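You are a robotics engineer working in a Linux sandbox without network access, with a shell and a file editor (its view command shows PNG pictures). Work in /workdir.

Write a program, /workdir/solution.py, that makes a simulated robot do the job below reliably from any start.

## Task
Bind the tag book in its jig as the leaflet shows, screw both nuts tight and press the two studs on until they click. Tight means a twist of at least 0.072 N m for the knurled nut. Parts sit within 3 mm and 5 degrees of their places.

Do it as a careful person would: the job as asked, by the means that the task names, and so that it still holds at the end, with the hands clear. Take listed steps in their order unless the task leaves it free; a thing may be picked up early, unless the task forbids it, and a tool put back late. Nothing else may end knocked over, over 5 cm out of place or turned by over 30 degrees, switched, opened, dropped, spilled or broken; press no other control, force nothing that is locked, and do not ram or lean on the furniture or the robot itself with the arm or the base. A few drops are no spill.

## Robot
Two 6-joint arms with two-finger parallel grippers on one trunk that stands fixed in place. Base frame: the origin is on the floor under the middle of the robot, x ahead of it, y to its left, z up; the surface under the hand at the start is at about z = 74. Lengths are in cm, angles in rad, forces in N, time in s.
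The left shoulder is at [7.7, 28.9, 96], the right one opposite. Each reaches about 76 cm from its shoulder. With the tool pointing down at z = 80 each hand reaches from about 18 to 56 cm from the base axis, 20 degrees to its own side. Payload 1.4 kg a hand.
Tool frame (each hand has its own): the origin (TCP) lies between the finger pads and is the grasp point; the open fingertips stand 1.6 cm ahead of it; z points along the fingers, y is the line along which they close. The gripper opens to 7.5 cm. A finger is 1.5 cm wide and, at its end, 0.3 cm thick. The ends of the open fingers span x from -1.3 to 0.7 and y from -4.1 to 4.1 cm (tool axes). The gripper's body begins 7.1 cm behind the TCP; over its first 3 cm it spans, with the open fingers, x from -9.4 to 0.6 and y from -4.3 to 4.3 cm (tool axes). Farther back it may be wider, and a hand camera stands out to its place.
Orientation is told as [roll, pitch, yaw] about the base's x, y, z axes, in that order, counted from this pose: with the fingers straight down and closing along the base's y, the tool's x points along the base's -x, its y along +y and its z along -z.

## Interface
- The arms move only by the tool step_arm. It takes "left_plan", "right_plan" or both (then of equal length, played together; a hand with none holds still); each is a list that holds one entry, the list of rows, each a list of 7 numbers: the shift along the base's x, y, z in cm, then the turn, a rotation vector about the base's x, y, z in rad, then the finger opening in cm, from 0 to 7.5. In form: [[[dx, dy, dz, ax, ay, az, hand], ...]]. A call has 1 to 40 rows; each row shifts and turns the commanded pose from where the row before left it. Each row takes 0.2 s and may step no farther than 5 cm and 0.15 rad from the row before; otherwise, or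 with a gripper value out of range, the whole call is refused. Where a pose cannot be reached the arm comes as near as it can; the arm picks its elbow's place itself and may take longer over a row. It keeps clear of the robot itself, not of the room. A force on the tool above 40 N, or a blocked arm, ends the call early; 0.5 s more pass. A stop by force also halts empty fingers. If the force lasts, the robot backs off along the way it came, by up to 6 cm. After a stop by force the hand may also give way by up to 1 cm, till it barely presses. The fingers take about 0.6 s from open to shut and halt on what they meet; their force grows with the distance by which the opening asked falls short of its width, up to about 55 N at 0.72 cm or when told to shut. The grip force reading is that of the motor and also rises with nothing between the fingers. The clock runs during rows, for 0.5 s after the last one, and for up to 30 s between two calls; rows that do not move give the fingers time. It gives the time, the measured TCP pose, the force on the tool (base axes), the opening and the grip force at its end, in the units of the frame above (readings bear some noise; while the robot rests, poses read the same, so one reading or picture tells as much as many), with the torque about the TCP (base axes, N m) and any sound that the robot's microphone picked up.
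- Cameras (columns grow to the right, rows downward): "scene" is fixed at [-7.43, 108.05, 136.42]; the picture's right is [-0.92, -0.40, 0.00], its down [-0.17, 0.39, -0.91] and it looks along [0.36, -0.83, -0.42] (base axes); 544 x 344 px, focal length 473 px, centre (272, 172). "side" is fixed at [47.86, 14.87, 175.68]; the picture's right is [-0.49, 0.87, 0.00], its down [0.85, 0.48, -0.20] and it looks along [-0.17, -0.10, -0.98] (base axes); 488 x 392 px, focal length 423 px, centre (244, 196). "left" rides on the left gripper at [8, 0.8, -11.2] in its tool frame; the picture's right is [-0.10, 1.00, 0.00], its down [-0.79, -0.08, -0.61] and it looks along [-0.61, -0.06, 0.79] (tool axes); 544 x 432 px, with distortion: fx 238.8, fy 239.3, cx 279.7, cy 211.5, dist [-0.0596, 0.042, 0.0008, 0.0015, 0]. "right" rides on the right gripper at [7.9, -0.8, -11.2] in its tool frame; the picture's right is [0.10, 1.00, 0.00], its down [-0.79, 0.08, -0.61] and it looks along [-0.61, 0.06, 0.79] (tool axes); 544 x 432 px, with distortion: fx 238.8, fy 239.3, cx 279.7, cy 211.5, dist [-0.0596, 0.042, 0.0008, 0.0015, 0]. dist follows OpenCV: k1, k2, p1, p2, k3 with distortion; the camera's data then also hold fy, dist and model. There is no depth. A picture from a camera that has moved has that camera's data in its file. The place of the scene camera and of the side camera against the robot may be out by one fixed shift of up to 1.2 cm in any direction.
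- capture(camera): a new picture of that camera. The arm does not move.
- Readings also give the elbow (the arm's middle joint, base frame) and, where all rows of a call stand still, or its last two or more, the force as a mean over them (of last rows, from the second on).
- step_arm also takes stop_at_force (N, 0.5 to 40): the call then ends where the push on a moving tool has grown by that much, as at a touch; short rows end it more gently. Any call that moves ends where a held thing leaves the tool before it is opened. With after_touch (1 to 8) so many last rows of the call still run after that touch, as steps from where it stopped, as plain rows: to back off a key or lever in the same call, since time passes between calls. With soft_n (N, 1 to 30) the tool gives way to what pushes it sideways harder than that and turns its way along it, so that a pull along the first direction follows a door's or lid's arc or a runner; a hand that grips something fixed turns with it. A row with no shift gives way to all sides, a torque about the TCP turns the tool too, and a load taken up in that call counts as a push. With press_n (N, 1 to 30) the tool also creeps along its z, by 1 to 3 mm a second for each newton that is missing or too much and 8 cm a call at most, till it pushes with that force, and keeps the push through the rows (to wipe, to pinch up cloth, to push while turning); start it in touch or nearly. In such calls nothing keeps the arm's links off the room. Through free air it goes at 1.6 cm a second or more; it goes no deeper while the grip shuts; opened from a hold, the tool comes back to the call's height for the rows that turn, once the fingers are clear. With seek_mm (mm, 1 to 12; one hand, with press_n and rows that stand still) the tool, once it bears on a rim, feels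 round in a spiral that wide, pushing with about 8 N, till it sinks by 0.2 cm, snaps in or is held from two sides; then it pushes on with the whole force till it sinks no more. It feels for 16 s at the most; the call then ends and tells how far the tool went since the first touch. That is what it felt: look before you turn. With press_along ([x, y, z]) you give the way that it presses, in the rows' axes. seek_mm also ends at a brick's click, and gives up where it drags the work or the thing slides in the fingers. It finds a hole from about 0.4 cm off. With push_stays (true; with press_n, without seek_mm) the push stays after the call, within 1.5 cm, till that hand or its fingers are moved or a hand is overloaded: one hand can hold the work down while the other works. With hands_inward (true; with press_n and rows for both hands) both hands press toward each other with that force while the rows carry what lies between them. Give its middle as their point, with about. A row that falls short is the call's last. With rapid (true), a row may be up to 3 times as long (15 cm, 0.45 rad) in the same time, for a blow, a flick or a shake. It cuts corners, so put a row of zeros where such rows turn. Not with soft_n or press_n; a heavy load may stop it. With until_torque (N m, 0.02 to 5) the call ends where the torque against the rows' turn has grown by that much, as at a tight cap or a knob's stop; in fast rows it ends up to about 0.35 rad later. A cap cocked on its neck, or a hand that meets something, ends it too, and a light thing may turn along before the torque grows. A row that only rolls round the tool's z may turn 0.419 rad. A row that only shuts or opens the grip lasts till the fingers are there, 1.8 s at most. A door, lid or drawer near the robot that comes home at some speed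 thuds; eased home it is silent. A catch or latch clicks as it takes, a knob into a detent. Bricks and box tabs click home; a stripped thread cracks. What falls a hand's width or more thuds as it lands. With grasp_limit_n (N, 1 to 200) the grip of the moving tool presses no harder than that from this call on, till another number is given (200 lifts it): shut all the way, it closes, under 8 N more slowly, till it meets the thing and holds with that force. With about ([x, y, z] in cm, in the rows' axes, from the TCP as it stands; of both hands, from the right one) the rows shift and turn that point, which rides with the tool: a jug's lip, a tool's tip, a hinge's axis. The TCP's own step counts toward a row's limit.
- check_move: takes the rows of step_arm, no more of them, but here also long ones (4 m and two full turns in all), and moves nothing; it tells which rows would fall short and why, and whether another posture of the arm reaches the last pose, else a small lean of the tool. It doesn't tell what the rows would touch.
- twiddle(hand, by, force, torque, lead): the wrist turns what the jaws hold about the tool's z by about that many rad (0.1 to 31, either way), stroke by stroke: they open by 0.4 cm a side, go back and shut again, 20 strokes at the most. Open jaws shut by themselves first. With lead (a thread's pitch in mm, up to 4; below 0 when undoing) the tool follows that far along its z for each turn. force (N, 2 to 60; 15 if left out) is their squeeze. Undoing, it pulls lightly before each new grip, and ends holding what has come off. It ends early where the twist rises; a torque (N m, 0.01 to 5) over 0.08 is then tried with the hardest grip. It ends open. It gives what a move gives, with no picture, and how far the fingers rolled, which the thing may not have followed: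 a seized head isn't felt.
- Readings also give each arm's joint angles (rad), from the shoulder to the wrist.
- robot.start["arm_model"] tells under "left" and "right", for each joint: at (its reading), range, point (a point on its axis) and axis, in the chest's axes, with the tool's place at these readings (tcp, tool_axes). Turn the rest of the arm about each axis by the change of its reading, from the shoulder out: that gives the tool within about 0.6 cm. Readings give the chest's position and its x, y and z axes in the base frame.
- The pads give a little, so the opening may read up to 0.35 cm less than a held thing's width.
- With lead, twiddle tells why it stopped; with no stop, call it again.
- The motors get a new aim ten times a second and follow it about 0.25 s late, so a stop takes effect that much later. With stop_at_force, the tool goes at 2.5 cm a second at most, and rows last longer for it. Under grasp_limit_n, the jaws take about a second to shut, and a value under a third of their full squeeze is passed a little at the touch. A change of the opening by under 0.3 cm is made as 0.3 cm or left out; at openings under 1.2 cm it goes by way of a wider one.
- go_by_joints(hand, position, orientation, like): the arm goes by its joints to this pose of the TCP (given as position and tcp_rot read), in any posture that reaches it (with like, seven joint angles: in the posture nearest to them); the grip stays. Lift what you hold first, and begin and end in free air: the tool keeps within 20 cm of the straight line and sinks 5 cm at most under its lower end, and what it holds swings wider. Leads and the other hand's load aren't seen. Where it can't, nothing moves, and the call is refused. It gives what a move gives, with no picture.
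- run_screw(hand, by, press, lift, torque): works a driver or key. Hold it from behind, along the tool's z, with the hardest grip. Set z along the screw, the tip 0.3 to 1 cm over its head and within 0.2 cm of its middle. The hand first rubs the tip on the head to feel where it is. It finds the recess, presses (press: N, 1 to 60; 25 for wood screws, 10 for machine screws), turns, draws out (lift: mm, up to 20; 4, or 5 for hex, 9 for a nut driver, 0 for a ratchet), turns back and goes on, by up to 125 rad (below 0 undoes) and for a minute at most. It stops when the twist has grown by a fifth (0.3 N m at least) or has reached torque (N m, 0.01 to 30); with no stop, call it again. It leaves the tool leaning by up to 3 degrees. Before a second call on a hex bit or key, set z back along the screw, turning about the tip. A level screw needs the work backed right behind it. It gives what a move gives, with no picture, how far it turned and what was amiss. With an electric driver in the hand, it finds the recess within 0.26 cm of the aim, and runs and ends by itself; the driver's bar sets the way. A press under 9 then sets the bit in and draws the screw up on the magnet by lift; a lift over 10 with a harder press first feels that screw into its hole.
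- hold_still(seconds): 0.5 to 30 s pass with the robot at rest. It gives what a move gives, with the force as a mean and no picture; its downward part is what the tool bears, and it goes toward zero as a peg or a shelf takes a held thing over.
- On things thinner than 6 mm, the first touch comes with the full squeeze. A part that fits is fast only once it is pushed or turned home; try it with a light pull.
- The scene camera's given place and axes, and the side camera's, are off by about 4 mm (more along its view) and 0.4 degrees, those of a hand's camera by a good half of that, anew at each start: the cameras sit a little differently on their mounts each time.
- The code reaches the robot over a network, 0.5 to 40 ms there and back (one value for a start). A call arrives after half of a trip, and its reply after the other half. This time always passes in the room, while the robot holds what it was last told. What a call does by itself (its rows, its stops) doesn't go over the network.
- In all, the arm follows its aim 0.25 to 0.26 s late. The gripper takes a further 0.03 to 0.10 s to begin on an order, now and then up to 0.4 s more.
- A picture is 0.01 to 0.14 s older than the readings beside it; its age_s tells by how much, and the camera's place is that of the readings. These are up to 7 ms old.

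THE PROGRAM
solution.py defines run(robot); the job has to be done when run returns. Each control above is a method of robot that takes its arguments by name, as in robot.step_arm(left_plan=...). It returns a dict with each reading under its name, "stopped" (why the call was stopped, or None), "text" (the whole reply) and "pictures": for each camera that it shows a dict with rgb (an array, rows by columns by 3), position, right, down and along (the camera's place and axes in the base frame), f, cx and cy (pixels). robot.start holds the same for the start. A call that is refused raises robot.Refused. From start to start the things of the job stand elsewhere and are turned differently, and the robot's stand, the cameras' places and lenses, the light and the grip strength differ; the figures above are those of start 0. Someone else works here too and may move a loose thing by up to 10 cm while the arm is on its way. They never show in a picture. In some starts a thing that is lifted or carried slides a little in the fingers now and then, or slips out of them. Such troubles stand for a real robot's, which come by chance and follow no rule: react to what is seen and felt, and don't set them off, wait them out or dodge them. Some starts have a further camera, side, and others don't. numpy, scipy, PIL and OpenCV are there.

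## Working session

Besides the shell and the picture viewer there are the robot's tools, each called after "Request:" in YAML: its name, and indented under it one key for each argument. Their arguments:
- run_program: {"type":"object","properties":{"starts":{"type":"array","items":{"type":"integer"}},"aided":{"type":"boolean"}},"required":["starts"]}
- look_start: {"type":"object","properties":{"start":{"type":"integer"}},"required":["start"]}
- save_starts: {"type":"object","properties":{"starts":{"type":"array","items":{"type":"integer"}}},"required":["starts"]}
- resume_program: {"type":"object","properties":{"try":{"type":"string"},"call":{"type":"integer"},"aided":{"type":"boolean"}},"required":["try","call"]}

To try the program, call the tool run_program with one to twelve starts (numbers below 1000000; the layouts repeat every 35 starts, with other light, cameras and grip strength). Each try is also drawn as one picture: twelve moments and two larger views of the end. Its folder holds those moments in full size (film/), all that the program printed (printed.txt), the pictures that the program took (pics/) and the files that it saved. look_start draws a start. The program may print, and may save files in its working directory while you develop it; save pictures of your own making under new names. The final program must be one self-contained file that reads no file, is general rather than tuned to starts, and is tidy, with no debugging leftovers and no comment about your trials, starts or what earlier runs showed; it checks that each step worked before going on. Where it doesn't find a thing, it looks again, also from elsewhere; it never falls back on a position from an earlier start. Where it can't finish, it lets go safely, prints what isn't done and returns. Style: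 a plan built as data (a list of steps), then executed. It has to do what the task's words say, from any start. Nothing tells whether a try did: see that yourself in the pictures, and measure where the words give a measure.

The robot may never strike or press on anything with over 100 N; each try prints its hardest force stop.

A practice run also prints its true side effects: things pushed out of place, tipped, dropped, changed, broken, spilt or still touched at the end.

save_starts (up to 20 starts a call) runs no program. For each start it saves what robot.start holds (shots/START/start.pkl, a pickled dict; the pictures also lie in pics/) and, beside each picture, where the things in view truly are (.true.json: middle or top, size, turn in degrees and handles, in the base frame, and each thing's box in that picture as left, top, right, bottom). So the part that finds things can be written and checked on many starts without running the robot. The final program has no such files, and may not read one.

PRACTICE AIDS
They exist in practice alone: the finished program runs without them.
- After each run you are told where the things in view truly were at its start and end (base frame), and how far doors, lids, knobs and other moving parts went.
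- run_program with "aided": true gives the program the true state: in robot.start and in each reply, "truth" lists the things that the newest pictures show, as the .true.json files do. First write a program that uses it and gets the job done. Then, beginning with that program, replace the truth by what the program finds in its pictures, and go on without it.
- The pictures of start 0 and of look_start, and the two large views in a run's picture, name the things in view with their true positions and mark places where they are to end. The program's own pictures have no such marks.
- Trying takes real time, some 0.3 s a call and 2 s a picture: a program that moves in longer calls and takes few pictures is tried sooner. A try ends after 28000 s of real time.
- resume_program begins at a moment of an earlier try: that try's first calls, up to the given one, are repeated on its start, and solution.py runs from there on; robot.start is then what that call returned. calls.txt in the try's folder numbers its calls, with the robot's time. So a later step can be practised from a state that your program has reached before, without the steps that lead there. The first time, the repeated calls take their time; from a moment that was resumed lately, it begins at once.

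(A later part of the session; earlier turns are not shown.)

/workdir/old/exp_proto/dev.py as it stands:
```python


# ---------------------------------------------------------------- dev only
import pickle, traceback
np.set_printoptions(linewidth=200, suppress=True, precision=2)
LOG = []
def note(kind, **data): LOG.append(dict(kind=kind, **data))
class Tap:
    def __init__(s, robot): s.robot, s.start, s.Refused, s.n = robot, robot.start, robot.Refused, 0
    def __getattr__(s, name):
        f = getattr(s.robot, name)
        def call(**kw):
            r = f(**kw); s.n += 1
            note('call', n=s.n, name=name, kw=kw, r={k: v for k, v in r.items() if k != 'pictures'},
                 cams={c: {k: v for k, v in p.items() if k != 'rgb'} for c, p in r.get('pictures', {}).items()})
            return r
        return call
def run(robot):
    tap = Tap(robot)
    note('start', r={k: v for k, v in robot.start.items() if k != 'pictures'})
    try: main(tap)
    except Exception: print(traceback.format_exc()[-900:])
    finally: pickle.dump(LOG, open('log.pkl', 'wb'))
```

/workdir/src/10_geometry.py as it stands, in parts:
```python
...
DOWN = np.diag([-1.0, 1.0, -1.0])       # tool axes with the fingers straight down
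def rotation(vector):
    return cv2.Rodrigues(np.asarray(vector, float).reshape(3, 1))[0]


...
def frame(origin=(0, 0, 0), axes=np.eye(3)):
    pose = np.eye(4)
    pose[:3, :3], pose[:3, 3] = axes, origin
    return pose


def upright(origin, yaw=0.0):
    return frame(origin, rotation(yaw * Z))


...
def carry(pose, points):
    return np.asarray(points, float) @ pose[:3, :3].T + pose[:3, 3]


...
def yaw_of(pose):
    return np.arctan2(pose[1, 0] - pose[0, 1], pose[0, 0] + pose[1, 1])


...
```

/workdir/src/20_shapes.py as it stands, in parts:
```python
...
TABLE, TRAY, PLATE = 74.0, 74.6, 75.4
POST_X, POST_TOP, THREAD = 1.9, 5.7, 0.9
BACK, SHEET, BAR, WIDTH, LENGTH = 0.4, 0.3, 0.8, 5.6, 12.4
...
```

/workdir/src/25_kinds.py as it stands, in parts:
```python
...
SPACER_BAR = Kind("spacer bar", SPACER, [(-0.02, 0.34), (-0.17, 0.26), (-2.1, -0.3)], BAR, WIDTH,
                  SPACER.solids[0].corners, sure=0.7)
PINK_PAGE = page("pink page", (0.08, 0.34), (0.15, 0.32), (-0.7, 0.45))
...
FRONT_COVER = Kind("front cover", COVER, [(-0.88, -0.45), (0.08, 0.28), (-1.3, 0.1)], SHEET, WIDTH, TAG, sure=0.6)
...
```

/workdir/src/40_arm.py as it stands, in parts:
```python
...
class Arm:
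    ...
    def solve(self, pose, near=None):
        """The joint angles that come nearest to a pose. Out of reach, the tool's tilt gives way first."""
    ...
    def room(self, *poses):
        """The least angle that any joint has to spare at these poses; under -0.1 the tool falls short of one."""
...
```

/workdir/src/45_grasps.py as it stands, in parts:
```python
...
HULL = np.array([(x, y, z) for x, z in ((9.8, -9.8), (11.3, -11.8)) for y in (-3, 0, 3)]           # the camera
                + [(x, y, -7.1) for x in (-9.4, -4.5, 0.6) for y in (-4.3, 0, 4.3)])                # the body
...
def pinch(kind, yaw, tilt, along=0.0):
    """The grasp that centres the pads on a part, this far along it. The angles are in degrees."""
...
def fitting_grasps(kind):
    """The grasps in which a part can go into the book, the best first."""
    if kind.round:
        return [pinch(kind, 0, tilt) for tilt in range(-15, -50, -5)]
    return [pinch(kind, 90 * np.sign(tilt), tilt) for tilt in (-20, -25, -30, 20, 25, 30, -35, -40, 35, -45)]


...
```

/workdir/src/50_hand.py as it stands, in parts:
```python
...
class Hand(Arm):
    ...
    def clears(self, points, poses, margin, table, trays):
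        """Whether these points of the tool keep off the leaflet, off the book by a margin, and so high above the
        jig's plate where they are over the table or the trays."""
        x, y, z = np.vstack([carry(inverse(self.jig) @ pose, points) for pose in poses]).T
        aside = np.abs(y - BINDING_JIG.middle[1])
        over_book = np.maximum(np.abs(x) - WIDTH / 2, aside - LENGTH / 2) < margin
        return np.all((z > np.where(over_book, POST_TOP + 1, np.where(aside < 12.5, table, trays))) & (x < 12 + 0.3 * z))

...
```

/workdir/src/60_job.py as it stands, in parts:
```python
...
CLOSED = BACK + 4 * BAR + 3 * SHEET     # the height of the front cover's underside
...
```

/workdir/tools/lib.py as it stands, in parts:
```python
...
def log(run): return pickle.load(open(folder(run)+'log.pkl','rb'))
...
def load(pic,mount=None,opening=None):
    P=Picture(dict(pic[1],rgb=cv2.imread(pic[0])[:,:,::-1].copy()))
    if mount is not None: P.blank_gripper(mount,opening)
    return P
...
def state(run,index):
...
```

```bash
cd /workdir/tools; python3 ev.py 035:169 | head -50; python3 sm.py 035 169 | head -30; cat n25.py; cat lib.py; cat ../exp/dev.py
```

```text
== 0 find the jig and the parts
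  2 spot_jig JIG 0.94/546  [57.52, 2.11, 76.05] [0, 0, 0, 0, 0, 0]
  2 adjust right 0.21 [ -1.   3.   3.   3. -25.   5.] [56.93, 2.45, 75.4]
  4 calibrate JIG 0.97/550  [56.81, 1.62, 75.19] [-2, -8, -2, -15, -1, -7]
  4 adjust right 0.40 [ -2.  -5.   4.  14. -24.  48.] [57.14, 1.66, 75.4]
  6 calibrate JIG 0.98/447  [57.15, 1.76, 75.49] [0, 1, 1, 6, -1, 3]
  6 adjust right 0.53 [ -2.  -6.  12.   7. -22.  46.] [57.17, 1.66, 75.4]
  8 calibrate JIG 0.92/513  [57.05, 1.77, 75.36] [-1, 1, 0, 3, 3, 2]
  8 adjust right 0.64 [ -2.  -7.  12.   8. -23.  42.] [57.16, 1.73, 75.4]
  16 spot_jig JIG 0.95/532  [55.38, 5.11, 73.57] [0, 0, 0, 0, 1, 0]
  16 adjust left 0.61 [  0. -22. -22. -67.  10.   8.] [57.97, 3.52, 75.4]
  18 calibrate JIG 0.98/560  [58.25, 2.77, 75.36] [3, -8, 0, 2, 7, 2]
  18 adjust left 0.87 [   1.  -13.   -3. -104.   -0.  -29.] [57.92, 2.58, 75.4]
  20 calibrate JIG 0.99/558  [58.17, 2.28, 75.51] [2, -3, 1, -11, -3, -2]
  20 adjust left 1.19 [   1.  -13.   44. -150.    2.  -25.] [57.85, 2.55, 75.4]
  22 calibrate JIG 0.96/447  [58.32, 2.26, 75.55] [5, -3, 1, -9, -5, -4]
  22 adjust left 1.58 [   2.    2.   21. -141.    6.  -14.] [57.87, 2.54, 75.4]
== 26 thread the first spacer bar
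  30 TROUBLE the spacer bar could not be picked up
  36 inspect JIG 0.94/374  [58.81, 2.25, 75.51] [9, -3, 1, 4, -5, -2]
  36 inspect SPACER 0.39/23  [58.8, 2.41, 75.89] [0, 2, 0, -45, -1, -2]
  36 inspect SPACER 0.43/23  [58.82, 2.34, 76.27] [0, 1, 1, -26, 1, -20]
  36 inspect SPACER 0.49/26  [58.82, 2.34, 76.66] [0, 1, 2, -25, 0, -26]
  36 inspect SPACER 0.49/26  [58.82, 2.33, 76.93] [0, 1, 1, -25, 1, -25]
  36 inspect SPACER 0.48/26  [58.81, 2.33, 77.07] [0, 1, 0, -26, 2, -22]
  36 inspect SPACER 0.43/23  [58.79, 2.33, 77.38] [0, 1, 0, -26, 1, -14]
  36 inspect SPACER 0.33/19  [58.8, 2.33, 77.73] [0, 1, 0, -25, 0, -6]
  36 inspect SPACER 0.36/23  [58.8, 2.39, 78.21] [0, 1, 2, -40, 0, -3]
  36 inspect SPACER 0.38/23  [58.79, 2.34, 78.19] [0, 1, -1, -30, 1, -2]
  36 inspect SPACER 0.32/21  [58.8, 2.39, 78.69] [0, 2, 1, -43, -1, -2]
  36 inspect SPACER 0.37/23  [58.84, 2.39, 79.02] [0, 2, 1, -42, 2, -2]
  36 inspect SPACER 0.32/21  [58.79, 2.4, 79.25] [0, 2, 0, -45, -1, 0]
  36 inspect SPACER 0.36/21  [58.79, 2.33, 79.55] [0, 1, 0, -27, 0, -20]
  36 inspect SPACER 0.43/26  [58.83, 2.32, 80.15] [0, 1, 3, -25, 0, -11]
  36 inspect SPACER 0.41/25  [58.82, 2.33, 80.21] [0, 1, 1, -24, 2, -10]
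  36 inspect SPACER 0.36/28  [58.84, 2.39, 80.49] [1, 2, 1, -40, 4, -3]
  36 inspect SPACER 0.36/28  [58.83, 2.39, 80.52] [0, 2, -2, -41, 8, -4]
  36 inspect SPACER 0.31/24  [58.75, 2.39, 80.78] [0, 2, -2, -42, 1, -3]
  36 CONFIRM spacer bar [  0.1   0.9   7.5 -24.8  -0.2 -25.7] [0.94, 0.49]
  44 TROUBLE the spacer bar could not be picked up
  48 TROUBLE no posture of the arms reaches there
  52 TROUBLE no posture of the arms reaches there
  56 TROUBLE no posture of the arms reaches there
  60 TROUBLE no posture of the arms reaches there
  64 TROUBLE no posture of the arms reaches there
  68 TROUBLE no posture of the arms reaches there
== 74 end
169 |0@0 |1@26 T30 z7.5/0.49 T44 T48 T52 T56 T60 T64 T68 |2@74 | pics 19 wall 342 cpu 81 capwall 25 t0 3937
import sys; runs=sys.argv[1:]; sys.argv=['mock.py','1']+runs
import lib
from lib import *
_pf=Job.plan_fetch
def pf(s,kind,place,usable):
    r=_pf(s,kind,place,usable)
    if r:
        hand,pose,grasp,laid=r; T=pose@grasp; e=np.degrees(Rotation.from_matrix(T[:3,:3]@DOWN).as_euler('xyz'))
        print("%s:%s s%.2f t%.0f y%.0f r%.2f%s"%(kind.name[:4],hand.side[0],hand.strain,e[1],e[2],hand.room(T),'' if laid is None else ' >%.0f,%.0f'%(np.degrees(yaw_of(laid)),carry(inverse(hand.home)@laid,kind.middle)[1])),end=' | ')
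    return r
Job.plan_fetch=pf
exec(open('mock.py').read().replace("if (h.aim<h.limits","if 0 and (h.aim<h.limits").replace("print('drift',h.side)","pass"))
import glob,pickle,json,sys
import os
for f in sorted(glob.glob(os.environ.get('SRC','/workdir/src')+'/[0-8]*.py')): exec(compile(open(f).read(),f,'exec'))
np.set_printoptions(linewidth=200,suppress=True,precision=3)
def start(s): return pickle.load(open(f'/workdir/shots/{s}/start.pkl','rb'))
def truth(s):
    T={}
    for f in glob.glob(f'/workdir/shots/{s}/pics/*.true.json'):
        for t in json.load(open(f))['things']: T[(t['name'],tuple(t['centre']))]=t
    return list(T.values())
def campose(p): return frame(p['position'],Rotation.from_matrix(np.array([p['right'],p['down'],p['along']]).T).as_matrix())
def toolpose(r,h): return frame(r[h+'_position'],Rotation.from_euler('xyz',r[h+'_tcp_rot']).as_matrix()@DOWN)
def overlay(pic,items,box=None,s=4):
    box=box or (0,0,pic.width,pic.height)
    im=pic.rgb.copy(); im[pic.blind>0]+=[25,0,0]
    im=cv2.resize(np.clip(im,0,255).astype(np.uint8)[box[1]:box[3],box[0]:box[2],::-1],None,fx=s,fy=s,interpolation=cv2.INTER_CUBIC)
    for k,it in enumerate(items):
        uv=it if isinstance(it,np.ndarray) else pic.outline(*it)[1]
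        for u in uv: cv2.circle(im,tuple(np.round((u-box[:2]+0.5)*s-0.5).astype(int).tolist()),1,[(0,255,0),(255,0,255),(255,255,0),(0,0,255)][k%4],-1)
    return im
def grid(ims,cols,out):
    H=max(i.shape[0] for i in ims);W=max(i.shape[1] for i in ims)
    ims=[cv2.copyMakeBorder(i,0,H-i.shape[0],0,W-i.shape[1],0) for i in ims]
    while len(ims)%cols: ims.append(ims[0]*0)
    cv2.imwrite(out,np.vstack([np.hstack(ims[i:i+cols]) for i in range(0,len(ims),cols)]))
class Fake:
    def __init__(s,st): s.start=st
def folder(run): return glob.glob('/workdir/runs/%s/'%(run.replace(':','_start') if ':' in run else run+'*'))[0]
def log(run): return pickle.load(open(folder(run)+'log.pkl','rb'))
def pictures(run,L=None):
    """call number -> Picture"""
    L=L or log(run); d=folder(run); out={}
    caps=[e for e in L if e['kind']=='call' and e['name']=='capture']
    fs=sorted(f for f in glob.glob(d+'pics/*.png') if not f.split('/')[-1].startswith('000'))
    fs.sort(key=lambda f:int(f.split('/')[-1].split('_')[0]))
    fs=fs[len(fs)-len(caps):]
    return {e['n']:(f,e['cams'][e['kw']['camera']]) for e,f in zip(caps,fs)}
def load(pic,mount=None,opening=None):
    P=Picture(dict(pic[1],rgb=cv2.imread(pic[0])[:,:,::-1].copy()))
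    if mount is not None: P.blank_gripper(mount,opening)
    return P
def showfit(pics,e,s=4,half=90):
    P=load(pics[e['n']],e['mount'],e['opening']); it=(globals()[e['shape']],e['pose'],[(globals()[a],b) for a,b in e['others']])
    uv=P.outline(*it)[1]; c=((uv.min(0)+uv.max(0))/2).astype(int) if len(uv) else np.array([272,216]); c=np.clip(c,half,[P.width-half,P.height-half])
    im=overlay(P,[it],(c[0]-half,c[1]-half,c[0]+half,c[1]+half),s)[::-1,::-1].copy()
    cv2.putText(im,'%d %s %.2f'%(e['n'],e['shape'],e['backed']),(3,16),0,0.55,(0,0,255),2); return im
import io
def state(run,index):
    L=log(run); blob=[e for e in L if e['kind']=='step' and e['index']==index][0]['state']
    class U(pickle.Unpickler):
        def persistent_load(s,i): return None if i=='robot' else globals()[i]
    def build(o):
        if isinstance(o,dict) and 'cls' in o:
            x=object.__new__(globals()[o['cls']]); x.__dict__.update({k:build(v) for k,v in o.items() if k!='cls'}); x.__dict__.setdefault('shift',np.zeros(3)); [x.__dict__.setdefault(k,v) for k,v in dict(clicks=0,wear=np.ones(6),owed=np.zeros(6)).items()]; return x
        return type(o)(map(build,o)) if isinstance(o,(list,tuple)) else o
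    return build(U(io.BytesIO(blob)).load())


# ---------------------------------------------------------------- dev only
import pickle, traceback, io, glob, time
np.set_printoptions(linewidth=200, suppress=True, precision=2)
LOG = []; TAP = [None]
def note(kind_, **data): LOG.append(dict(kind=kind_, n=TAP[0].n, wall=time.time(), cpu=time.process_time(), **data))
def named(x): return next((k for k, v in globals().items() if v is x and k.isupper()), None)
class Tap:
    def __init__(s, robot): s.robot, s.start, s.Refused, s.n = robot, robot.start, robot.Refused, 0; TAP[0] = s
    def __getattr__(s, name):
        f = getattr(s.robot, name)
        def call(**kw):
            if s.n > MOST: raise RuntimeError('too long')
            r = f(**kw); s.n += 1
            note('call', name=name, kw=kw, r={k: v for k, v in r.items() if k not in ('pictures', 'text')},
                 cams={c: {k: v for k, v in p.items() if k != 'rgb'} for c, p in r.get('pictures', {}).items()})
            return r
        return call
def peek(hand):
    if 'truth' not in hand.robot.start or not PEEK: return None
    return [(t['name'], t['centre'], t['yaw'], t.get('tilt')) for t in hand.robot.capture(camera=hand.side).get('truth', []) if t['name'] == 'back cover' or (t['name'] == 'knurled nut' and t['centre'][2] > 78)]
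_look, _fit, _loose, _peck, _adjust = Hand.look, Picture.fit, Picture.fit_loose, Hand.peck, Hand.adjust
def look(self):
    P = _look(self); P.n, P.mount, P.opening = self.robot.n, self.mount, self.opening
    note('look', side=self.side, camera=P.camera, mount=self.mount, opening=self.opening, tint=self.table_tint, by=traceback.extract_stack()[-2].name); return P
def fit(self, shape, expected, spread, reach, others=(), tries=12):
    f = _fit(self, shape, expected, spread, reach, others, tries)
    if hasattr(self, 'n'):
        b = inverse(self.camera)
        note('fit', shape=named(shape), pose=b @ f.pose, guess=b @ expected, backed=f.backed, count=f.count, others=[(named(s), b @ p) for s, p in others], mount=self.mount, opening=self.opening, camera=self.camera, by=[fr.name for fr in traceback.extract_stack()[-6:-1] if fr.name[0] != '<' and fr.name not in ('loose', 'refit')][-2:]); LOG[-1]['n'] = self.n
    return f
def loose(self, kind, *a):
    f = _loose(self, kind, *a); LOG[-1].update(what=kind.name, alike=float(f.backed > 0)); return f
def peck(self, goal, rubs, first=0):
    n = self.robot.n; ok = _peck(self, goal, rubs, first)
    note('peck', what=self.load.name, ok=ok, calls=self.robot.n - n, miss=difference(self.pose, goal), rubs=sum(e['kind'] == 'rub' and e['n'] > n for e in LOG[-80:]), most=rubs); return ok
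_rub = Arm.rub
def rub(self, *a): z = self.pose[2, 3]; _rub(self, *a); note('rub', force=self.rubbing, z=z, goal=a[0][2, 3])
def adjust(self, views): r = _adjust(self, views); note('adjust', side=self.side, misfit=r, offsets=self.offsets, jig=self.jig); return r
Hand.look, Picture.fit, Picture.fit_loose, Hand.peck, Hand.adjust, Arm.rub = look, fit, loose, peck, adjust, rub
def freeze(job):
    class P(pickle.Pickler):
        def persistent_id(s, o): return 'robot' if o is TAP[0] else named(o) if isinstance(o, Kind) else None
        def reducer_override(s, o):
            if isinstance(o, (Job, Hand, Fit, Sighting)): return (dict, ([('cls', type(o).__name__)] + [(k, v) for k, v in o.__dict__.items() if k != 'reply'],))
            return NotImplemented
    b = io.BytesIO(); P(b).dump(job); return b.getvalue()
def thaw(blob):
    class U(pickle.Unpickler):
        def persistent_load(s, i): return TAP[0] if i == 'robot' else globals()[i]
    def build(o):
        if isinstance(o, dict) and 'cls' in o:
            x = object.__new__(globals()[o['cls']]); x.__dict__.update({k: build(v) for k, v in o.items() if k != 'cls'}); return x
        return type(o)(map(build, o)) if isinstance(o, (list, tuple)) else o
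    return build(U(io.BytesIO(blob)).load())
Job.hunts = 0
PEEK = True; RESUME = None; UNTIL = 99; MOST = 1300
def main(robot):
    first = 0
    if RESUME:
        first = RESUME[1]; job = thaw([e for e in pickle.load(open(glob.glob('/workdir/runs/%s*/log.pkl' % RESUME[0])[0], 'rb')) if e['kind'] == 'step' and e['index'] == first][0]['state'])
    else: job = Job(robot)
    for k, (text, action, *args) in list(enumerate(PLAN))[first:UNTIL]:
        note('step', index=k, text=text, state=freeze(job))
        if not job.attempt(text, action, args): print('FAILED', text); job.attempt('let go', Job.withdraw, ()); break
    note('step', index=k + 1, text='end', state=freeze(job)); print('done', robot.n)
def run(robot):
    tap = Tap(robot); t = time.time()
    note('start', r={k: v for k, v in robot.start.items() if k != 'pictures'})
    try: main(tap)
    except Exception: note('error', text=traceback.format_exc()); print([e['text'] for e in LOG if e['kind'] == 'step'][-1:], tap.n, traceback.format_exc()[-300:])
    finally: print('%d s' % (time.time() - t)); pickle.dump(LOG, open('log.pkl', 'wb'))
```

```bash
cd /workdir/tools; python3 sm.py 035; cat > n26.py <<'E'
from lib import *
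job=state(sys.argv[1],1)
for h in (job.worker,job.helper):
    print(h.side,h.offsets,h.shift,h.jig[:3,3],np.degrees(yaw_of(h.jig)),h.limits,h.points[0])
for s in job.loose: print(s.kind.name,s.backed,(job.worker.home@s.pose)[:3,3],np.degrees(yaw_of(job.worker.home@s.pose)))
h=job.worker
for kind,z in ((SPACER_BAR,BACK),(PINK_PAGE,BACK+BAR),(FRONT_COVER,CLOSED)):
  for g in fitting_grasps(kind):
    P=(h.jig@frame(z*Z)@g,h.jig@frame((POST_TOP+.6)*Z)@g)
    e=np.degrees(Rotation.from_matrix(P[0][:3,:3]@DOWN).as_euler('xyz'))
    print(kind.name,e.round(),h.clears(HULL,P,1.7,.7,1.),'%.2f %.2f'%(h.room(P[0]),h.room(P[1])),h.solve(P[0])-h.offsets,h.solve(P[1])-h.offsets)
E
python3 n26.py 035:169; cat ../runs/035_start169*/printed.txt | tail -30
```

```text
142 |0@0 |1@26 0 s7 z0.6/0.81 |2@65 1 s!12 0 s8 z1.4/0.95 |3@132 !3 0 s0 z1.0/0.90 |4@170 0 s7 z1.3/0.96 |5@227 0 s0 z-0.0/0.98 |6@275 0 s0 z0.5/0.93 |7@303 1 s6 z-1.0/0.91 |8@365 0 s1 z0.9/0.91 |9@413 in-3.3 N6.14/0.27-0.15 z-0.3/0.93 |10@619 in-4.2 N6.13/0.23-0.12 z0.3/0.97 |11@797 in-4.0 P18snap z0.2/0.95 |12@830 ^1.0 ^0.0 ^0.2 in-4.5 P18snap z1.4/0.96 |13@909 |14@915 | pics 127 wall 3732 cpu 64 capwall 139 t0 3993
143 |0@0 |1@26 0 s0 z1.5/0.86 |2@80 0 s0 z1.3/0.99 |3@110 0 s0 z0.2/0.96 |4@158 0 s7 z1.4/0.98 |5@214 0 s0 z0.4/1.00 |6@264 T274 none 0 s0 z1.0/0.91 |7@314 0 s0 z0.7/0.85 |8@352 0 s0 z1.2/0.93 |9@407 in-4.0 N6.11/0.29-0.15 z-0.2/0.92 |10@578 in-4.2 N6.14/0.25-0.10 z-0.1/0.89 |11@761 in-3.9 P18snap z0.5/0.90 |12@825 ^-0.7 in-4.6 P15snap z0.7/0.93 |13@866 |14@872 | pics 129 wall 3459 cpu 60 capwall 145 t0 3966
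145 |0@0 |1@28 0 s0 z0.9/0.90 |2@83 0 s0 z2.2/0.94 |3@112 0 s6 z0.4/0.90 |4@145 1 s0 z2.3/0.94 |5@197 0 s0 z0.4/0.81 |6@225 0 s0 z2.0/0.82 |7@254 0 s0 z0.6/0.69 |8@304 0 s1 z1.6/0.87 |9@369 in-3.5 N6.08/0.27-0.12 z0.2/0.95 |10@514 in-4.0 N6.17/0.31-0.14 z0.7/0.89 |11@625 ^1.8 in-4.8 P21snap z0.7/0.78 |12@678 ^0.1 ^0.0 in-4.3 P18snap z0.9/0.93 |13@731 |14@737 | pics 123 wall 3051 cpu 54 capwall 135 t0 3937
148 |0@0 |1@28 1 s1 z0.7/0.94 |2@65 0 s0 z1.6/0.96 |3@93 1 s2 z0.6/0.96 |4@127 0 s0 z1.9/0.96 |5@178 0 s0 z0.5/0.90 |6@231 0 s0 z1.6/0.91 |7@259 0 s0 z0.1/0.88 |8@308 2 s4 z1.2/0.95 |9@362 in-4.3 N6.14/0.32-0.14 z0.1/0.94 |10@493 in-4.4 N6.11/0.24-0.10 z0.7/1.00 |11@635 in-3.9 P18snap z0.6/0.78 |12@702 in-4.2 P18snap z0.9/0.86 |13@743 |14@749 | pics 119 wall 2861 cpu 50 capwall 138 t0 3937
152 |0@0 |1@26 0 s4 z0.6/0.90 |2@84 !3 3 s6 z2.3/0.90 |3@136 0 s3 z-0.3/0.93 |4@173 !3 3 s0 z3.2/0.83 |5@236 0 s0 z0.1/0.86 |6@290 0 s7 z2.3/0.86 |7@326 0 s0 z0.4/0.83 |8@351 0 s4 z1.9/0.89 |9@402 in-3.3 N6.06/0.26-0.13 z-0.3/0.90 |10@582 in-3.3 N6.14/0.27-0.10 z0.9/0.94 |11@706 in-3.7 P18snap z1.3/0.90 |12@748 ^0.0 ^0.1 in-4.4 P15snap z1.3/0.90 |13@806 |14@812 | pics 122 wall 3302 cpu 55 capwall 135 t0 3937
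158 |0@0 |1@28 1 s0 z0.9/0.98 |2@87 !3 1 s7 z1.5/0.97 |3@141 0 s1 z0.7/0.96 |4@170 !3 0 s0 z1.5/0.96 |5@241 0 s0 z0.6/0.94 |6@295 0 s3 z1.1/0.97 |7@328 0 s7 z0.4/0.96 |8@367 0 s3 z1.9/0.98 |9@421 ^0.8 in-4.0 N6.17/0.31-0.17 z0.3/0.97 |10@635 ^0.1 in-3.7 N6.22/0.26-0.14 z-0.1/0.98 |11@805 in-3.9 P18snap z0.1/0.62 |12@868 in-4.5 P18snap z1.4/0.88 |13@904 |14@910 | pics 130 wall 3611 cpu 50 capwall 158 t0 3965
161 |0@0 |1@28 0 s0 z0.7/0.83 |2@86 0 s0 z2.2/0.96 |3@116 0 s0 z-0.2/0.83 |4@164 !3 3 s0 z2.9/0.84 |5@228 0 s0 z-0.3/0.80 |6@259 0 s8 z2.1/0.88 |7@296 0 s0 z0.7/0.72 |8@324 0 s5 z1.3/0.88 |9@394 ^1.8 in-4.3 N6.11/0.28-0.13 z0.1/1.00 |10@545 in-3.4 N6.14/0.28-0.13 z0.8/0.92 |11@656 ^1.6 ^0.6 in-4.2 P15snap z0.8/0.68 |12@713 in-3.8 P18snap z1.9/0.90 |13@776 |14@782 | pics 128 wall 2993 cpu 53 capwall 142 t0 3991
162 |0@0 |1@28 0 s0 z0.6/0.94 |2@80 0 s0 z1.7/0.94 |3@116 0 s6 z0.8/0.94 |4@150 0 s0 z2.0/0.94 |5@200 0 s2 z0.4/0.87 |6@229 0 s0 z1.5/0.77 |7@263 0 s0 z0.4/0.94 |8@313 3 s5 z1.2/0.94 |9@376 in-3.7 N6.11/0.22-0.12 z-0.1/0.98 |10@486 in-4.3 N6.17/0.23-0.13 z0.3/0.97 |11@637 ^1.0 in-4.4 P18snap z0.6/0.80 |12@684 in-4.2 P18snap z1.9/0.97 |13@751 |14@757 | pics 120 wall 2921 cpu 48 capwall 137 t0 3965
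163 |0@0 |1@28 1 s0 z0.8/0.88 |2@58 0 s0 z2.2/0.95 |3@83 0 s0 z-0.6/0.89 |4@130 !3 0 s0 z2.2/0.85 |5@196 0 s0 z0.1/0.79 |6@242 0 s0 z1.8/0.82 |7@271 0 s3 z1.0/0.89 |8@308 0 s3 z1.5/0.89 |9@357 in-3.5 N6.08/0.24-0.10 z0.3/0.98 |10@467 in-3.5 N6.08/0.20-0.10 z0.8/0.90 |11@607 in-4.1 P18snap z1.1/0.80 |12@647 in-3.5 P18snap z2.3/0.83 |13@713 |14@719 | pics 119 wall 2803 cpu 53 capwall 139 t0 3992
168 |0@0 |1@28 0 s0 z0.7/0.90 |2@55 0 s0 z1.5/0.97 |3@81 0 s0 z0.5/0.97 |4@118 2 s0 z1.3/0.96 |5@174 0 s0 z0.7/0.81 |6@222 0 s0 z1.4/0.92 |7@254 0 s0 z0.6/0.89 |8@301 !3 0 s1 z1.0/0.97 |9@362 in-4.0 N6.11/0.28-0.13 z0.1/0.94 |10@481 in-4.3 N6.14/0.28-0.13 z0.4/0.90 |11@624 in-4.4 P21snap z1.6/0.85 |12@659 in-4.5 P18snap z2.0/0.90 |13@727 |14@733 | pics 120 wall 2930 cpu 48 capwall 136 t0 3963
169 |0@0 |1@26 T30 z7.5/0.49 T44 T48 T52 T56 T60 T64 T68 |2@74 | pics 19 wall 342 cpu 81 capwall 25 t0 3937
171 |0@0 |1@26 0 s4 z0.3/0.83 |2@84 0 s0 z2.6/0.91 |3@114 0 s2 z-0.7/0.80 |4@163 0 s5 z3.4/0.83 |5@218 0 s0 z-0.3/0.70 |6@248 !3 1 s0 z2.3/0.81 |7@300 1 s0 z0.4/0.66 |8@328 0 s6 z2.1/0.80 |9@394 in-3.4 N6.13/0.33-0.13 z-0.3/0.94 |10@570 ^1.7 in-3.9 N6.11/0.26-0.11 z-0.3/0.89 |11@697 in-3.9 P18snap z1.7/0.80 |12@734 in-4.8 P18snap z1.8/0.93 |13@781 |14@787 | pics 119 wall 3257 cpu 57 capwall 138 t0 3992
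left [ 0.002  0.002  0.021 -0.141  0.006 -0.014] [-2.473  1.46   0.467] [57.874  2.543 75.4  ] 0.7149365651608998 [[-2.583 -1.536  0.5   -1.536  0.035 -2.059]
 [ 3.019  2.059  3.054  1.536  3.107  2.059]] [ 6.01 29.99 91.9 ]
right [-0.002 -0.007  0.012  0.008 -0.023  0.042] [ 0.574 -0.19  -0.23 ] [57.163  1.728 75.4  ] 0.8888322429790626 [[-2.583 -1.536  0.5   -1.536  0.035 -2.059]
 [ 3.019  2.059  3.054  1.536  3.107  2.059]] [  6.01 -30.01  91.9 ]
spacer bar 1.0 [ 56.36  -39.43   74.343] -1.11965723706603
cream page 1.0 [ 48.956 -21.989  75.271] -6.2820235467904615
front cover 0.9838709677419355 [ 58.064 -23.009  75.266] -6.165506893962408
spacer bar 1.0 [ 47.167 -38.294  74.628] 172.74757595180407
nut 1.0 [ 63.751 -25.934  74.535] -0.17389522367459967
jewel stud 1.0 [ 63.61  -32.433  74.511] -0.17389485213223493
spacer bar 1.0 [47.476 28.349 74.221] 9.628431958006555
spacer bar 1.0 [56.736 29.561 74.09 ] 3.4888974902559258
nut 0.9661016949152542 [64.281 16.318 74.52 ] 4.628205823822889e-07
rose stud 0.8333333333333334 [64.122 22.753 74.617] 8.722417983957508e-08
pink page 0.9848484848484849 [57.341 23.628 75.214] 7.459754937692923
gold page 0.9398496240601504 [48.241 22.415 75.109] 7.441439703751341
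spacer bar [  0. -20. -89.] True -0.70 -0.77 [ 0.46   1.299  0.6    0.922  1.262 -1.016] [ 0.46   1.188  0.6    1.     1.261 -1.011]
spacer bar [ -0. -25. -89.] True -0.61 -0.68 [ 0.438  1.302  0.6    0.915  1.185 -1.011] [ 0.437  1.191  0.6    0.993  1.183 -1.003]
spacer bar [ -0. -30. -89.] True -0.53 -0.59 [ 0.415  1.307  0.6    0.907  1.106 -1.007] [ 0.414  1.197  0.6    0.985  1.103 -0.997]
spacer bar [ 0. 20. 91.] True -0.44 -0.49 [0.338 1.347 0.6   1.035 1.249 2.024] [0.336 1.236 0.6   1.123 1.242 2.024]
spacer bar [ 0. 25. 91.] True -0.38 -0.42 [0.318 1.362 0.6   1.016 1.167 2.022] [0.317 1.25  0.6   1.108 1.161 2.024]
spacer bar [ 0. 30. 91.] True -0.33 -0.35 [0.3   1.381 0.6   0.99  1.083 2.014] [0.299 1.268 0.6   1.088 1.078 2.023]
spacer bar [  0. -35. -89.] True -0.45 -0.50 [ 0.392  1.315  0.6    0.895  1.024 -1.005] [ 0.391  1.204  0.6    0.975  1.022 -0.993]
spacer bar [  0. -40. -89.] True -0.37 -0.42 [ 0.369  1.325  0.6    0.881  0.941 -1.004] [ 0.368  1.214  0.6    0.962  0.94  -0.99 ]
spacer bar [ 0. 35. 91.] True -0.29 -0.30 [0.284 1.402 0.6   0.959 0.998 2.011] [0.284 1.288 0.6   1.062 0.994 2.017]
spacer bar [ -0. -45. -89.] True -0.30 -0.34 [ 0.346  1.338  0.6    0.862  0.856 -1.003] [ 0.346  1.226  0.6    0.946  0.855 -0.988]
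pink page [  0. -20. -89.] True -0.71 -0.76 [ 0.46   1.292  0.6    0.928  1.262 -1.016] [ 0.46   1.197  0.6    0.995  1.261 -1.012]
pink page [ -0. -25. -89.] True -0.62 -0.67 [ 0.438  1.295  0.6    0.921  1.185 -1.01 ] [ 0.437  1.2    0.6    0.988  1.183 -1.004]
pink page [ -0. -30. -89.] True -0.53 -0.58 [ 0.415  1.301  0.6    0.912  1.105 -1.006] [ 0.414  1.205  0.6    0.98   1.104 -0.998]
pink page [ 0. 20. 91.] True -0.44 -0.49 [0.337 1.34  0.6   1.041 1.248 2.024] [0.336 1.244 0.6   1.118 1.243 2.024]
pink page [ 0. 25. 91.] True -0.38 -0.41 [0.317 1.356 0.6   1.023 1.166 2.021] [0.316 1.259 0.6   1.103 1.161 2.024]
pink page [ 0. 30. 91.] True -0.33 -0.35 [0.299 1.374 0.6   0.998 1.082 2.014] [0.299 1.276 0.6   1.082 1.079 2.021]
pink page [  0. -35. -89.] True -0.45 -0.50 [ 0.392  1.309  0.6    0.9    1.024 -1.004] [ 0.391  1.212  0.6    0.969  1.022 -0.994]
pink page [  0. -40. -89.] True -0.37 -0.42 [ 0.369  1.319  0.6    0.886  0.941 -1.003] [ 0.368  1.222  0.6    0.957  0.94  -0.991]
pink page [ 0. 35. 91.] True -0.28 -0.30 [0.284 1.395 0.6   0.966 0.998 2.01 ] [0.283 1.297 0.6   1.056 0.994 2.015]
pink page [ -0. -45. -89.] True -0.30 -0.34 [ 0.346  1.332  0.6    0.868  0.856 -1.003] [ 0.346  1.235  0.6    0.941  0.855 -0.99 ]
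front cover [  0. -20. -89.] True -0.74 -0.76 [ 0.46   1.23   0.6    0.974  1.262 -1.014] [ 0.46   1.197  0.6    0.995  1.261 -1.012]
front cover [ -0. -25. -89.] True -0.65 -0.67 [ 0.437  1.233  0.6    0.967  1.184 -1.007] [ 0.437  1.2    0.6    0.988  1.183 -1.004]
front cover [ -0. -30. -89.] True -0.56 -0.58 [ 0.415  1.238  0.6    0.958  1.104 -1.002] [ 0.414  1.205  0.6    0.98   1.104 -0.998]
front cover [ 0. 20. 91.] True -0.47 -0.49 [0.336 1.277 0.6   1.093 1.245 2.024] [0.336 1.244 0.6   1.118 1.243 2.024]
front cover [ 0. 25. 91.] True -0.39 -0.41 [0.317 1.292 0.6   1.077 1.163 2.024] [0.316 1.259 0.6   1.103 1.161 2.024]
front cover [ 0. 30. 91.] True -0.34 -0.35 [0.299 1.31  0.6   1.055 1.08  2.017] [0.299 1.276 0.6   1.082 1.079 2.021]
front cover [  0. -35. -89.] True -0.48 -0.50 [ 0.392  1.246  0.6    0.948  1.023 -0.998] [ 0.391  1.212  0.6    0.969  1.022 -0.994]
front cover [  0. -40. -89.] True -0.40 -0.42 [ 0.369  1.256  0.6    0.935  0.94  -0.997] [ 0.368  1.222  0.6    0.957  0.94  -0.991]
front cover [ 0. 35. 91.] True -0.29 -0.30 [0.283 1.331 0.6   1.027 0.995 2.012] [0.283 1.297 0.6   1.056 0.994 2.015]
front cover [ -0. -45. -89.] True -0.32 -0.34 [ 0.346  1.269  0.6    0.918  0.855 -0.996] [ 0.346  1.235  0.6    0.941  0.855 -0.99 ]
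While trying to thread the first spacer bar: the spacer bar could not be picked up
While trying to thread the first spacer bar: the spacer bar could not be picked up
While trying to thread the first spacer bar: no posture of the arms reaches there
While trying to thread the first spacer bar: no posture of the arms reaches there
While trying to thread the first spacer bar: no posture of the arms reaches there
While trying to thread the first spacer bar: no posture of the arms reaches there
While trying to thread the first spacer bar: no posture of the arms reaches there
While trying to thread the first spacer bar: no posture of the arms reaches there
FAILED thread the first spacer bar
done 74
342 s
```

```bash
cd /workdir/tools; cat > n27.py <<'E'
from lib import *
import os
rows=[]
for d in sorted(glob.glob('/workdir/runs/0[23]*')):
    run=os.path.basename(d)
    try:
        L=pickle.load(open(d+'/log.pkl','rb'))
    except Exception as e: continue
    if not [e for e in L if e['kind']=='step' and e['index']==0]: continue
    try: job=state(run.replace('_start',':'),1)
    except Exception as e: continue
    hs={h.side:h for h in (job.worker,job.helper)}
    if not np.any(hs['left'].shift): continue
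    rows.append((run,hs))
    print(run,*[(h.offsets*1000).round().astype(int) for h in hs.values()],*[h.shift.round(1) for h in hs.values()],hs['left'].jig[:2,3].round(1),hs['left'].points[0].round(1))
h=hs['left']; print(h.points,h.axes,h.zero)
for t in np.arange(0,0.9,0.1):
    a=np.array([0,1.2,t,0,1.57,0]); link=np.eye(4)
    for axis,point,angle in list(zip(h.axes,h.points,a-h.zero))[:3]:
        turn=rotation(angle*axis); link=link@frame(point-turn@point,turn)
    print(round(t,1),np.linalg.norm(carry(link,h.points[3])-h.points[1]).round(2))
E
python3 n27.py
```

```text
024_start19 [ 0 -6 -6 -4  9  1] [ -2  15  -8  -4 -26  75] [-0.3 -0.  -0.3] [ 0.2 -0.6  0.2] [52.2 16.3] [ 6.  30.  91.9]
024_start2 [   1  -10   57 -100   -8   -2] [ 1 12  3 -4  6  7] [-1.   0.8  1. ] [0.  0.  0.5] [57.4  6.6] [ 6.  30.  91.9]
024_start35 [ -1  18 -18 -17 -35  25] [ -1  19  10 -23 -28  12] [-0.4  0.9  0.3] [ 0.1 -0.5  0.8] [47.3 11.2] [ 6.  30.  91.9]
024_start36 [ 1 11  4 -1 26  1] [  1   2  -2 -47  13 -66] [-0.1 -0.4  0.5] [-1.2 -0.2  0.1] [52.   1.1] [ 6.  30.  91.9]
024_start38 [ -2   8   0  -3 -47   1] [  0   1   9  -6   6 -19] [0.4 0.6 0.2] [-0.   0.1  0.2] [57.3  0.8] [ 6.  30.  91.9]
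024_start44 [ 1 42 25 22 17 24] [  0  28 -49  61   4  29] [ 0.9 -0.8  1.9] [ 0.5  0.2 -0.1] [57.1 -0. ] [ 6.  30.  91.9]
024_start46 [  0  17 -13 -30   0   0] [  1   2   1 -68  19  -3] [-0.8  0.6  0.5] [-1.4 -0.7  0.2] [42.3  6.5] [ 6.  30.  91.9]
024_start51 [ -1  12  22 -45 -17   0] [  0  14 -27 -30   5 -53] [-0.2  0.5  0.9] [-1.4 -0.3 -0. ] [47.1 -3.8] [ 6.  30.  91.9]
024_start53 [  0  14  22 -26  -3 -35] [   0    4  -10  -10    4 -120] [-0.1  0.   0.9] [-0.7  0.3 -0. ] [52.  -4.1] [ 6.  30.  91.9]
024_start6 [  3 -12   9 -22  43  -4] [  3   9   4 -45  35 -94] [-0.6 -0.4 -0.1] [-1.2  0.1  0.5] [52.2 11.6] [ 6.  30.  91.9]
024_start60 [  2 -12  21  38  60  11] [  2  11  -4 -24  44 -44] [ 0.8 -1.4 -0.1] [-0.9  0.3  0.4] [51.8 10.9] [ 6.  30.  91.9]
024_start67 [  1  -1  16 -23  16 -60] [ 1 24 -8 36 20 18] [-0.4 -0.3  0.3] [0.5 0.6 0.4] [42.   1.3] [ 6.  30.  91.9]
029_start39 [  1   0  -6 -32   9 -65] [  0  -1   0  -9   0 -48] [-0.9  0.1 -0.1] [-0.3  0.  -0.2] [57.2  6.5] [ 6.  30.  91.9]
029_start45 [  0  22 -15  40  -1  -4] [ 0 12  3 25 13 13] [ 0.6 -0.3  0.3] [0.5 0.6 0.4] [47.  10.7] [ 6.  30.  91.9]
029_start48 [  2  10  -3  14  41 -63] [  0   0  14 -38  -2 -26] [-0.2 -0.8  0.2] [-0.4 -0.3  0.2] [41.8  6. ] [ 6.  30.  91.9]
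029_start54 [  1  -1   1 -13   8   3] [ -2  22 -22   5 -27  75] [-0.3  0.   0.1] [ 0.2 -0.6  0.2] [52.2 16.3] [ 6.  30.  91.9]
029_start62 [ 2  9 -7  3 40 -2] [  3  -4  -7 -59  36   2] [-0.4 -0.4  0.2] [-1.6 -0.2 -0.2] [51.9 -3.8] [ 6.  30.  91.9]
029_start79 [ 0 14 22 47 19 32] [ 0  6 10 27  4 24] [ 1.2 -1.   0.5] [0.8 0.4 0.3] [57.  0.] [ 6.  30.  91.9]
034_start106 [ 1  8  4  1 26  1] [  1  -5   1 -45  13 -67] [-0.1 -0.4  0.4] [-1.1 -0.1 -0.1] [52.  1.] [ 6.  30.  91.9]
034_start111 [  3  -1   1 -19  39  -6] [  3  18 -11 -41  36 -97] [-0.6 -0.3  0. ] [-1.3  0.   0.5] [52.1 11.6] [ 6.  30.  91.9]
034_start114 [ 0 18 22 44 18 27] [ 0  9  1 35  4 23] [ 1.2 -1.   0.8] [0.8 0.4 0.2] [57. -0.] [ 6.  30.  91.9]
034_start116 [  0  14 -11 -33   1   0] [  1  12   1 -74  17  -9] [-0.8  0.6  0.4] [-1.5 -0.8  0.6] [42.3  6.5] [ 6.  30.  91.9]
034_start121 [ -1  14   7 -33 -12   6] [ -1  -2 -18 -26   5 -53] [-0.3  0.5  0.7] [-1.1 -0.2 -0.4] [47.2 -3.8] [ 6.  30.  91.9]
034_start122 [ 1  7 12 27 27 -7] [ -2  -5  22  40  -7 -30] [ 0.5 -0.9  0.2] [ 1.2  0.7 -0. ] [56.9  0.7] [ 6.  30.  91.9]
034_start124 [ 0 -4 -2 -7  7 -1] [ -2  29 -32   4 -29  71] [-0.2 -0.  -0.1] [ 0.  -0.8  0.3] [52.2 16.3] [ 6.  30.  91.9]
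034_start129 [  0  18 -17   5  -9  39] [  2  16 -11 -41  20 -98] [-0.1  0.4  0.2] [-1.2 -0.2  0.4] [47.2 11.1] [ 6.  30.  91.9]
034_start137 [  1   0  14 -19  14 -62] [ 1 18 -1 36 21 20] [-0.3 -0.3  0.3] [0.6 0.7 0.3] [42.   1.3] [ 6.  30.  91.9]
034_start39 [  1   1 -10 -30   8 -67] [  0  -1   0  -8  -1 -47] [-1.   0.2 -0.2] [-0.3  0.  -0.2] [57.2  6.5] [ 6.  30.  91.9]
034_start45 [ 0 15 -8 39 -2 -4] [ 0 11  8 20 12 14] [ 0.7 -0.4  0.2] [0.5 0.6 0.5] [47.  10.7] [ 6.  30.  91.9]
034_start62 [  2  12 -11   5  40  -4] [  3  -1  -8 -60  36   2] [-0.4 -0.4  0.2] [-1.6 -0.2 -0.1] [51.9 -3.8] [ 6.  30.  91.9]
035_start142 [  1   7 -18 -38  -7  -3] [ 0  2  5  5  9 10] [-1.   0.7 -0.1] [0.1 0.2 0.1] [57.4  6.6] [ 6.  30.  91.9]
035_start143 [ -2   4   3  -3 -48   1] [  0   0   8  -4   8 -15] [0.4 0.6 0. ] [-0.   0.2  0.2] [57.3  0.8] [ 6.  30.  91.9]
035_start145 [  1   6   2  80  23 -65] [  2   3  12 -30  38   8] [ 1.3 -1.6  0. ] [-0.6  0.2  0.4] [46.5  5.1] [ 6.  30.  91.9]
035_start148 [ -1  11   3 -23 -31  34] [ -1  -2  -4 -20 -22 -47] [0.  0.7 0.4] [-0.4 -0.4 -0.3] [47.4  1.2] [ 6.  30.  91.9]
035_start152 [  3   3   1 -54  46  15] [ -1  17   8  64 -20 -43] [-1.3  0.2  0.3] [1.5 0.9 0.3] [52.2  6.8] [ 6.  30.  91.9]
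035_start158 [  0  20   0 -10  -4 -36] [   0    6  -13   -8    3 -125] [-0.1  0.   0.7] [-0.7  0.2 -0. ] [52.  -4.1] [ 6.  30.  91.9]
035_start161 [  1  13  -8  45  31 -28] [  0 -11  44  -1  -8 -84] [ 0.5 -0.9  0.1] [0.7 0.9 0.4] [41.8 10.6] [ 6.  30.  91.9]
035_start162 [  2  13  -5  58  59 -55] [  0  -1  28 -17  15  19] [ 0.5 -1.6  0.1] [0.1 0.3 0.5] [41.5 10.5] [ 6.  30.  91.9]
035_start163 [  0  -4   3 -19  -3  41] [  1  24  17   4  24 -44] [-0.2  0.3  0. ] [0.1 0.8 1.2] [47.3 16.3] [ 6.  30.  91.9]
035_start168 [ 1  1 -7 51 37  9] [  1  12   6 -27  17 -29] [ 0.6 -0.9 -0.2] [-0.5  0.   0.5] [47.  10.8] [ 6.  30.  91.9]
035_start169 [   2    2   21 -141    6  -14] [ -2  -7  12   8 -23  42] [-2.5  1.5  0.5] [ 0.6 -0.2 -0.2] [57.9  2.5] [ 6.  30.  91.9]
035_start171 [  1   3   3 -37  14 -19] [  1  19  -3  55  45 -11] [-0.8  0.2  0.3] [0.7 1.3 0.5] [52.2  6.4] [ 6.  30.  91.9]
[[  5.99  30.    91.92]
 [  7.79  30.86  96.01]
 [ 10.29  32.06 122.26]
 [ 32.97  42.95 120.43]
 [ 36.47  44.63 113.  ]
 [ 32.86  42.94 109.5 ]] [[ 0.     0.    -1.   ]
 [-0.433  0.901  0.   ]
 [-0.433  0.901  0.   ]
 [-0.433  0.901  0.   ]
 [ 0.901  0.433 -0.009]
 [ 0.013 -0.005  1.   ]] [-0.448  0.105  1.778  1.267  1.581 -0.438]
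0.0 51.43
0.1 51.68
0.2 51.8
0.3 51.79
0.4 51.65
0.5 51.38
0.6 50.99
0.7 50.47
0.8 49.82
```

```bash
cd /workdir/tools; cat > n28.py <<'E'
from lib import *
import os
rows={}
for d in sorted(glob.glob('/workdir/runs/0[23]*')):
    run=os.path.basename(d)
    try:
        L=pickle.load(open(d+'/log.pkl','rb'))
        if not [e for e in L if e['kind']=='step' and e['index']==0]: continue
        job=state(run.replace('_start',':'),1)
    except Exception as e: continue
    hs={h.side:h for h in (job.worker,job.helper)}
    if np.any(hs['left'].shift): rows[int(run.split('start')[1])%35]=hs
print(sorted(rows))
for k,hs in sorted(rows.items()):
    print(k,end=' ')
    for side,opts in (('left',((-90,-30),(-90,-40),(90,25),(90,30))),('right',((90,-30),(90,-40),(-90,25),(-90,30)))):
        h=hs[side]; jig=upright([57.1,1.0,PLATE]) if k!=29 else h.jig
        print(side,'%4.0f'%(h.offsets[3]*1000),end=' ')
        for yaw,tilt in opts:
            g=pinch(SPACER_BAR,yaw,tilt); print('%5.2f'%h.room(jig@frame(BACK*Z)@g,jig@frame((POST_TOP+.6)*Z)@g),end=' ')
    print()
E
python3 n28.py; python3 - <<'E'
import pickle,glob
L=pickle.load(open(glob.glob('/workdir/runs/035_start169*/log.pkl')[0],'rb'))
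for t in L[0]['r']['truth']: print(t['name'],t['centre'],t['yaw'])
E
```

```text
[0, 1, 2, 3, 4, 5, 6, 8, 9, 10, 11, 12, 13, 16, 17, 18, 19, 21, 22, 23, 24, 25, 27, 28, 29, 31, 32]
0 left  -17 -0.34 -0.18 -0.15  0.07 right  -23 -0.34 -0.17 -0.14  0.02 
1 left    1 -0.34 -0.19 -0.16 -0.11 right  -45 -0.50 -0.33 -0.40 -0.33 
2 left  -38 -0.44 -0.28 -0.26 -0.20 right    5 -0.40 -0.23 -0.20 -0.14 
3 left   -3 -0.34 -0.18 -0.15 -0.08 right   -4 -0.41 -0.24 -0.21 -0.15 
4 left  -30 -0.43 -0.27 -0.26 -0.19 right   -8 -0.43 -0.26 -0.27 -0.19 
5 left   80 -0.21 -0.02  0.01  0.02 right  -30 -0.45 -0.28 -0.26 -0.20 
6 left  -19 -0.39 -0.24 -0.21 -0.16 right  -41 -0.50 -0.33 -0.44 -0.38 
8 left  -23 -0.37 -0.21 -0.18 -0.12 right  -20 -0.46 -0.28 -0.31 -0.24 
9 left   44 -0.23 -0.05  0.01  0.10 right   35 -0.34 -0.17 -0.14 -0.06 
10 left   39 -0.29 -0.13 -0.10  0.02 right   20 -0.36 -0.19 -0.16 -0.10 
11 left  -33 -0.42 -0.26 -0.23 -0.18 right  -74 -0.54 -0.36 -0.38 -0.30 
12 left  -54 -0.45 -0.29 -0.27 -0.22 right   64 -0.27 -0.11 -0.03 -0.02 
13 left   14 -0.34 -0.19 -0.16 -0.11 right  -38 -0.45 -0.28 -0.28 -0.20 
16 left  -33 -0.38 -0.22 -0.19 -0.14 right  -26 -0.50 -0.33 -0.37 -0.30 
17 left   27 -0.29 -0.14 -0.11  0.00 right   40 -0.31 -0.15 -0.11 -0.00 
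18 left  -10 -0.35 -0.19 -0.17 -0.11 right   -8 -0.46 -0.28 -0.42 -0.36 
19 left   -7 -0.37 -0.21 -0.19 -0.13 right    4 -0.42 -0.24 -0.22 -0.15 
21 left   45 -0.29 -0.14 -0.11  0.01 right   -1 -0.34 -0.18 -0.20 -0.13 
22 left   58 -0.27 -0.12 -0.08  0.03 right  -17 -0.40 -0.23 -0.20 -0.14 
23 left  -19 -0.38 -0.22 -0.19 -0.14 right    4 -0.37 -0.20 -0.18 -0.12 
24 left    5 -0.36 -0.20 -0.17 -0.12 right  -41 -0.50 -0.33 -0.45 -0.39 
25 left   38 -0.19  0.32  0.08  0.09 right  -24 -0.40 -0.23 -0.22 -0.15 
27 left    5 -0.36 -0.21 -0.18 -0.13 right  -60 -0.54 -0.37 -0.36 -0.28 
28 left   51 -0.28 -0.13 -0.10  0.02 right  -27 -0.45 -0.28 -0.27 -0.20 
29 left -141 -0.59 -0.42 -0.42 -0.35 right    8 -0.42 -0.25 -0.22 -0.16 
31 left  -37 -0.41 -0.25 -0.23 -0.17 right   55 -0.31 -0.15 -0.12 -0.02 
32 left  -19 -0.36 -0.21 -0.18 -0.13 right   36 -0.34 -0.18 -0.15 -0.07 
spacer bar [55.9, 27.9, 75.0] -87.0
pink page [57.3, 16.8, 76.0] -83.0
spacer bar [46.3, -39.3, 75.0] -98.0
cream page [47.7, -28.2, 76.0] -97.0
spacer bar [46.8, 26.8, 75.0] -81.0
gold page [48.2, 15.7, 76.0] -83.0
spacer bar [55.5, -40.4, 75.0] -92.0
teal front cover [56.9, -29.3, 75.9] -97.0
knurled nut [63.6, 14.5, 75.3] -83.0
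knurled nut [63.2, -27.1, 75.3] -97.0
red rose stud [63.5, 21.1, 75.6] -83.0
blue jewel stud [62.9, -33.6, 75.3] -97.0
page tray [53.8, 20.4, 74.7] -83.0
cover tray [53.4, -32.9, 74.7] -97.0
```

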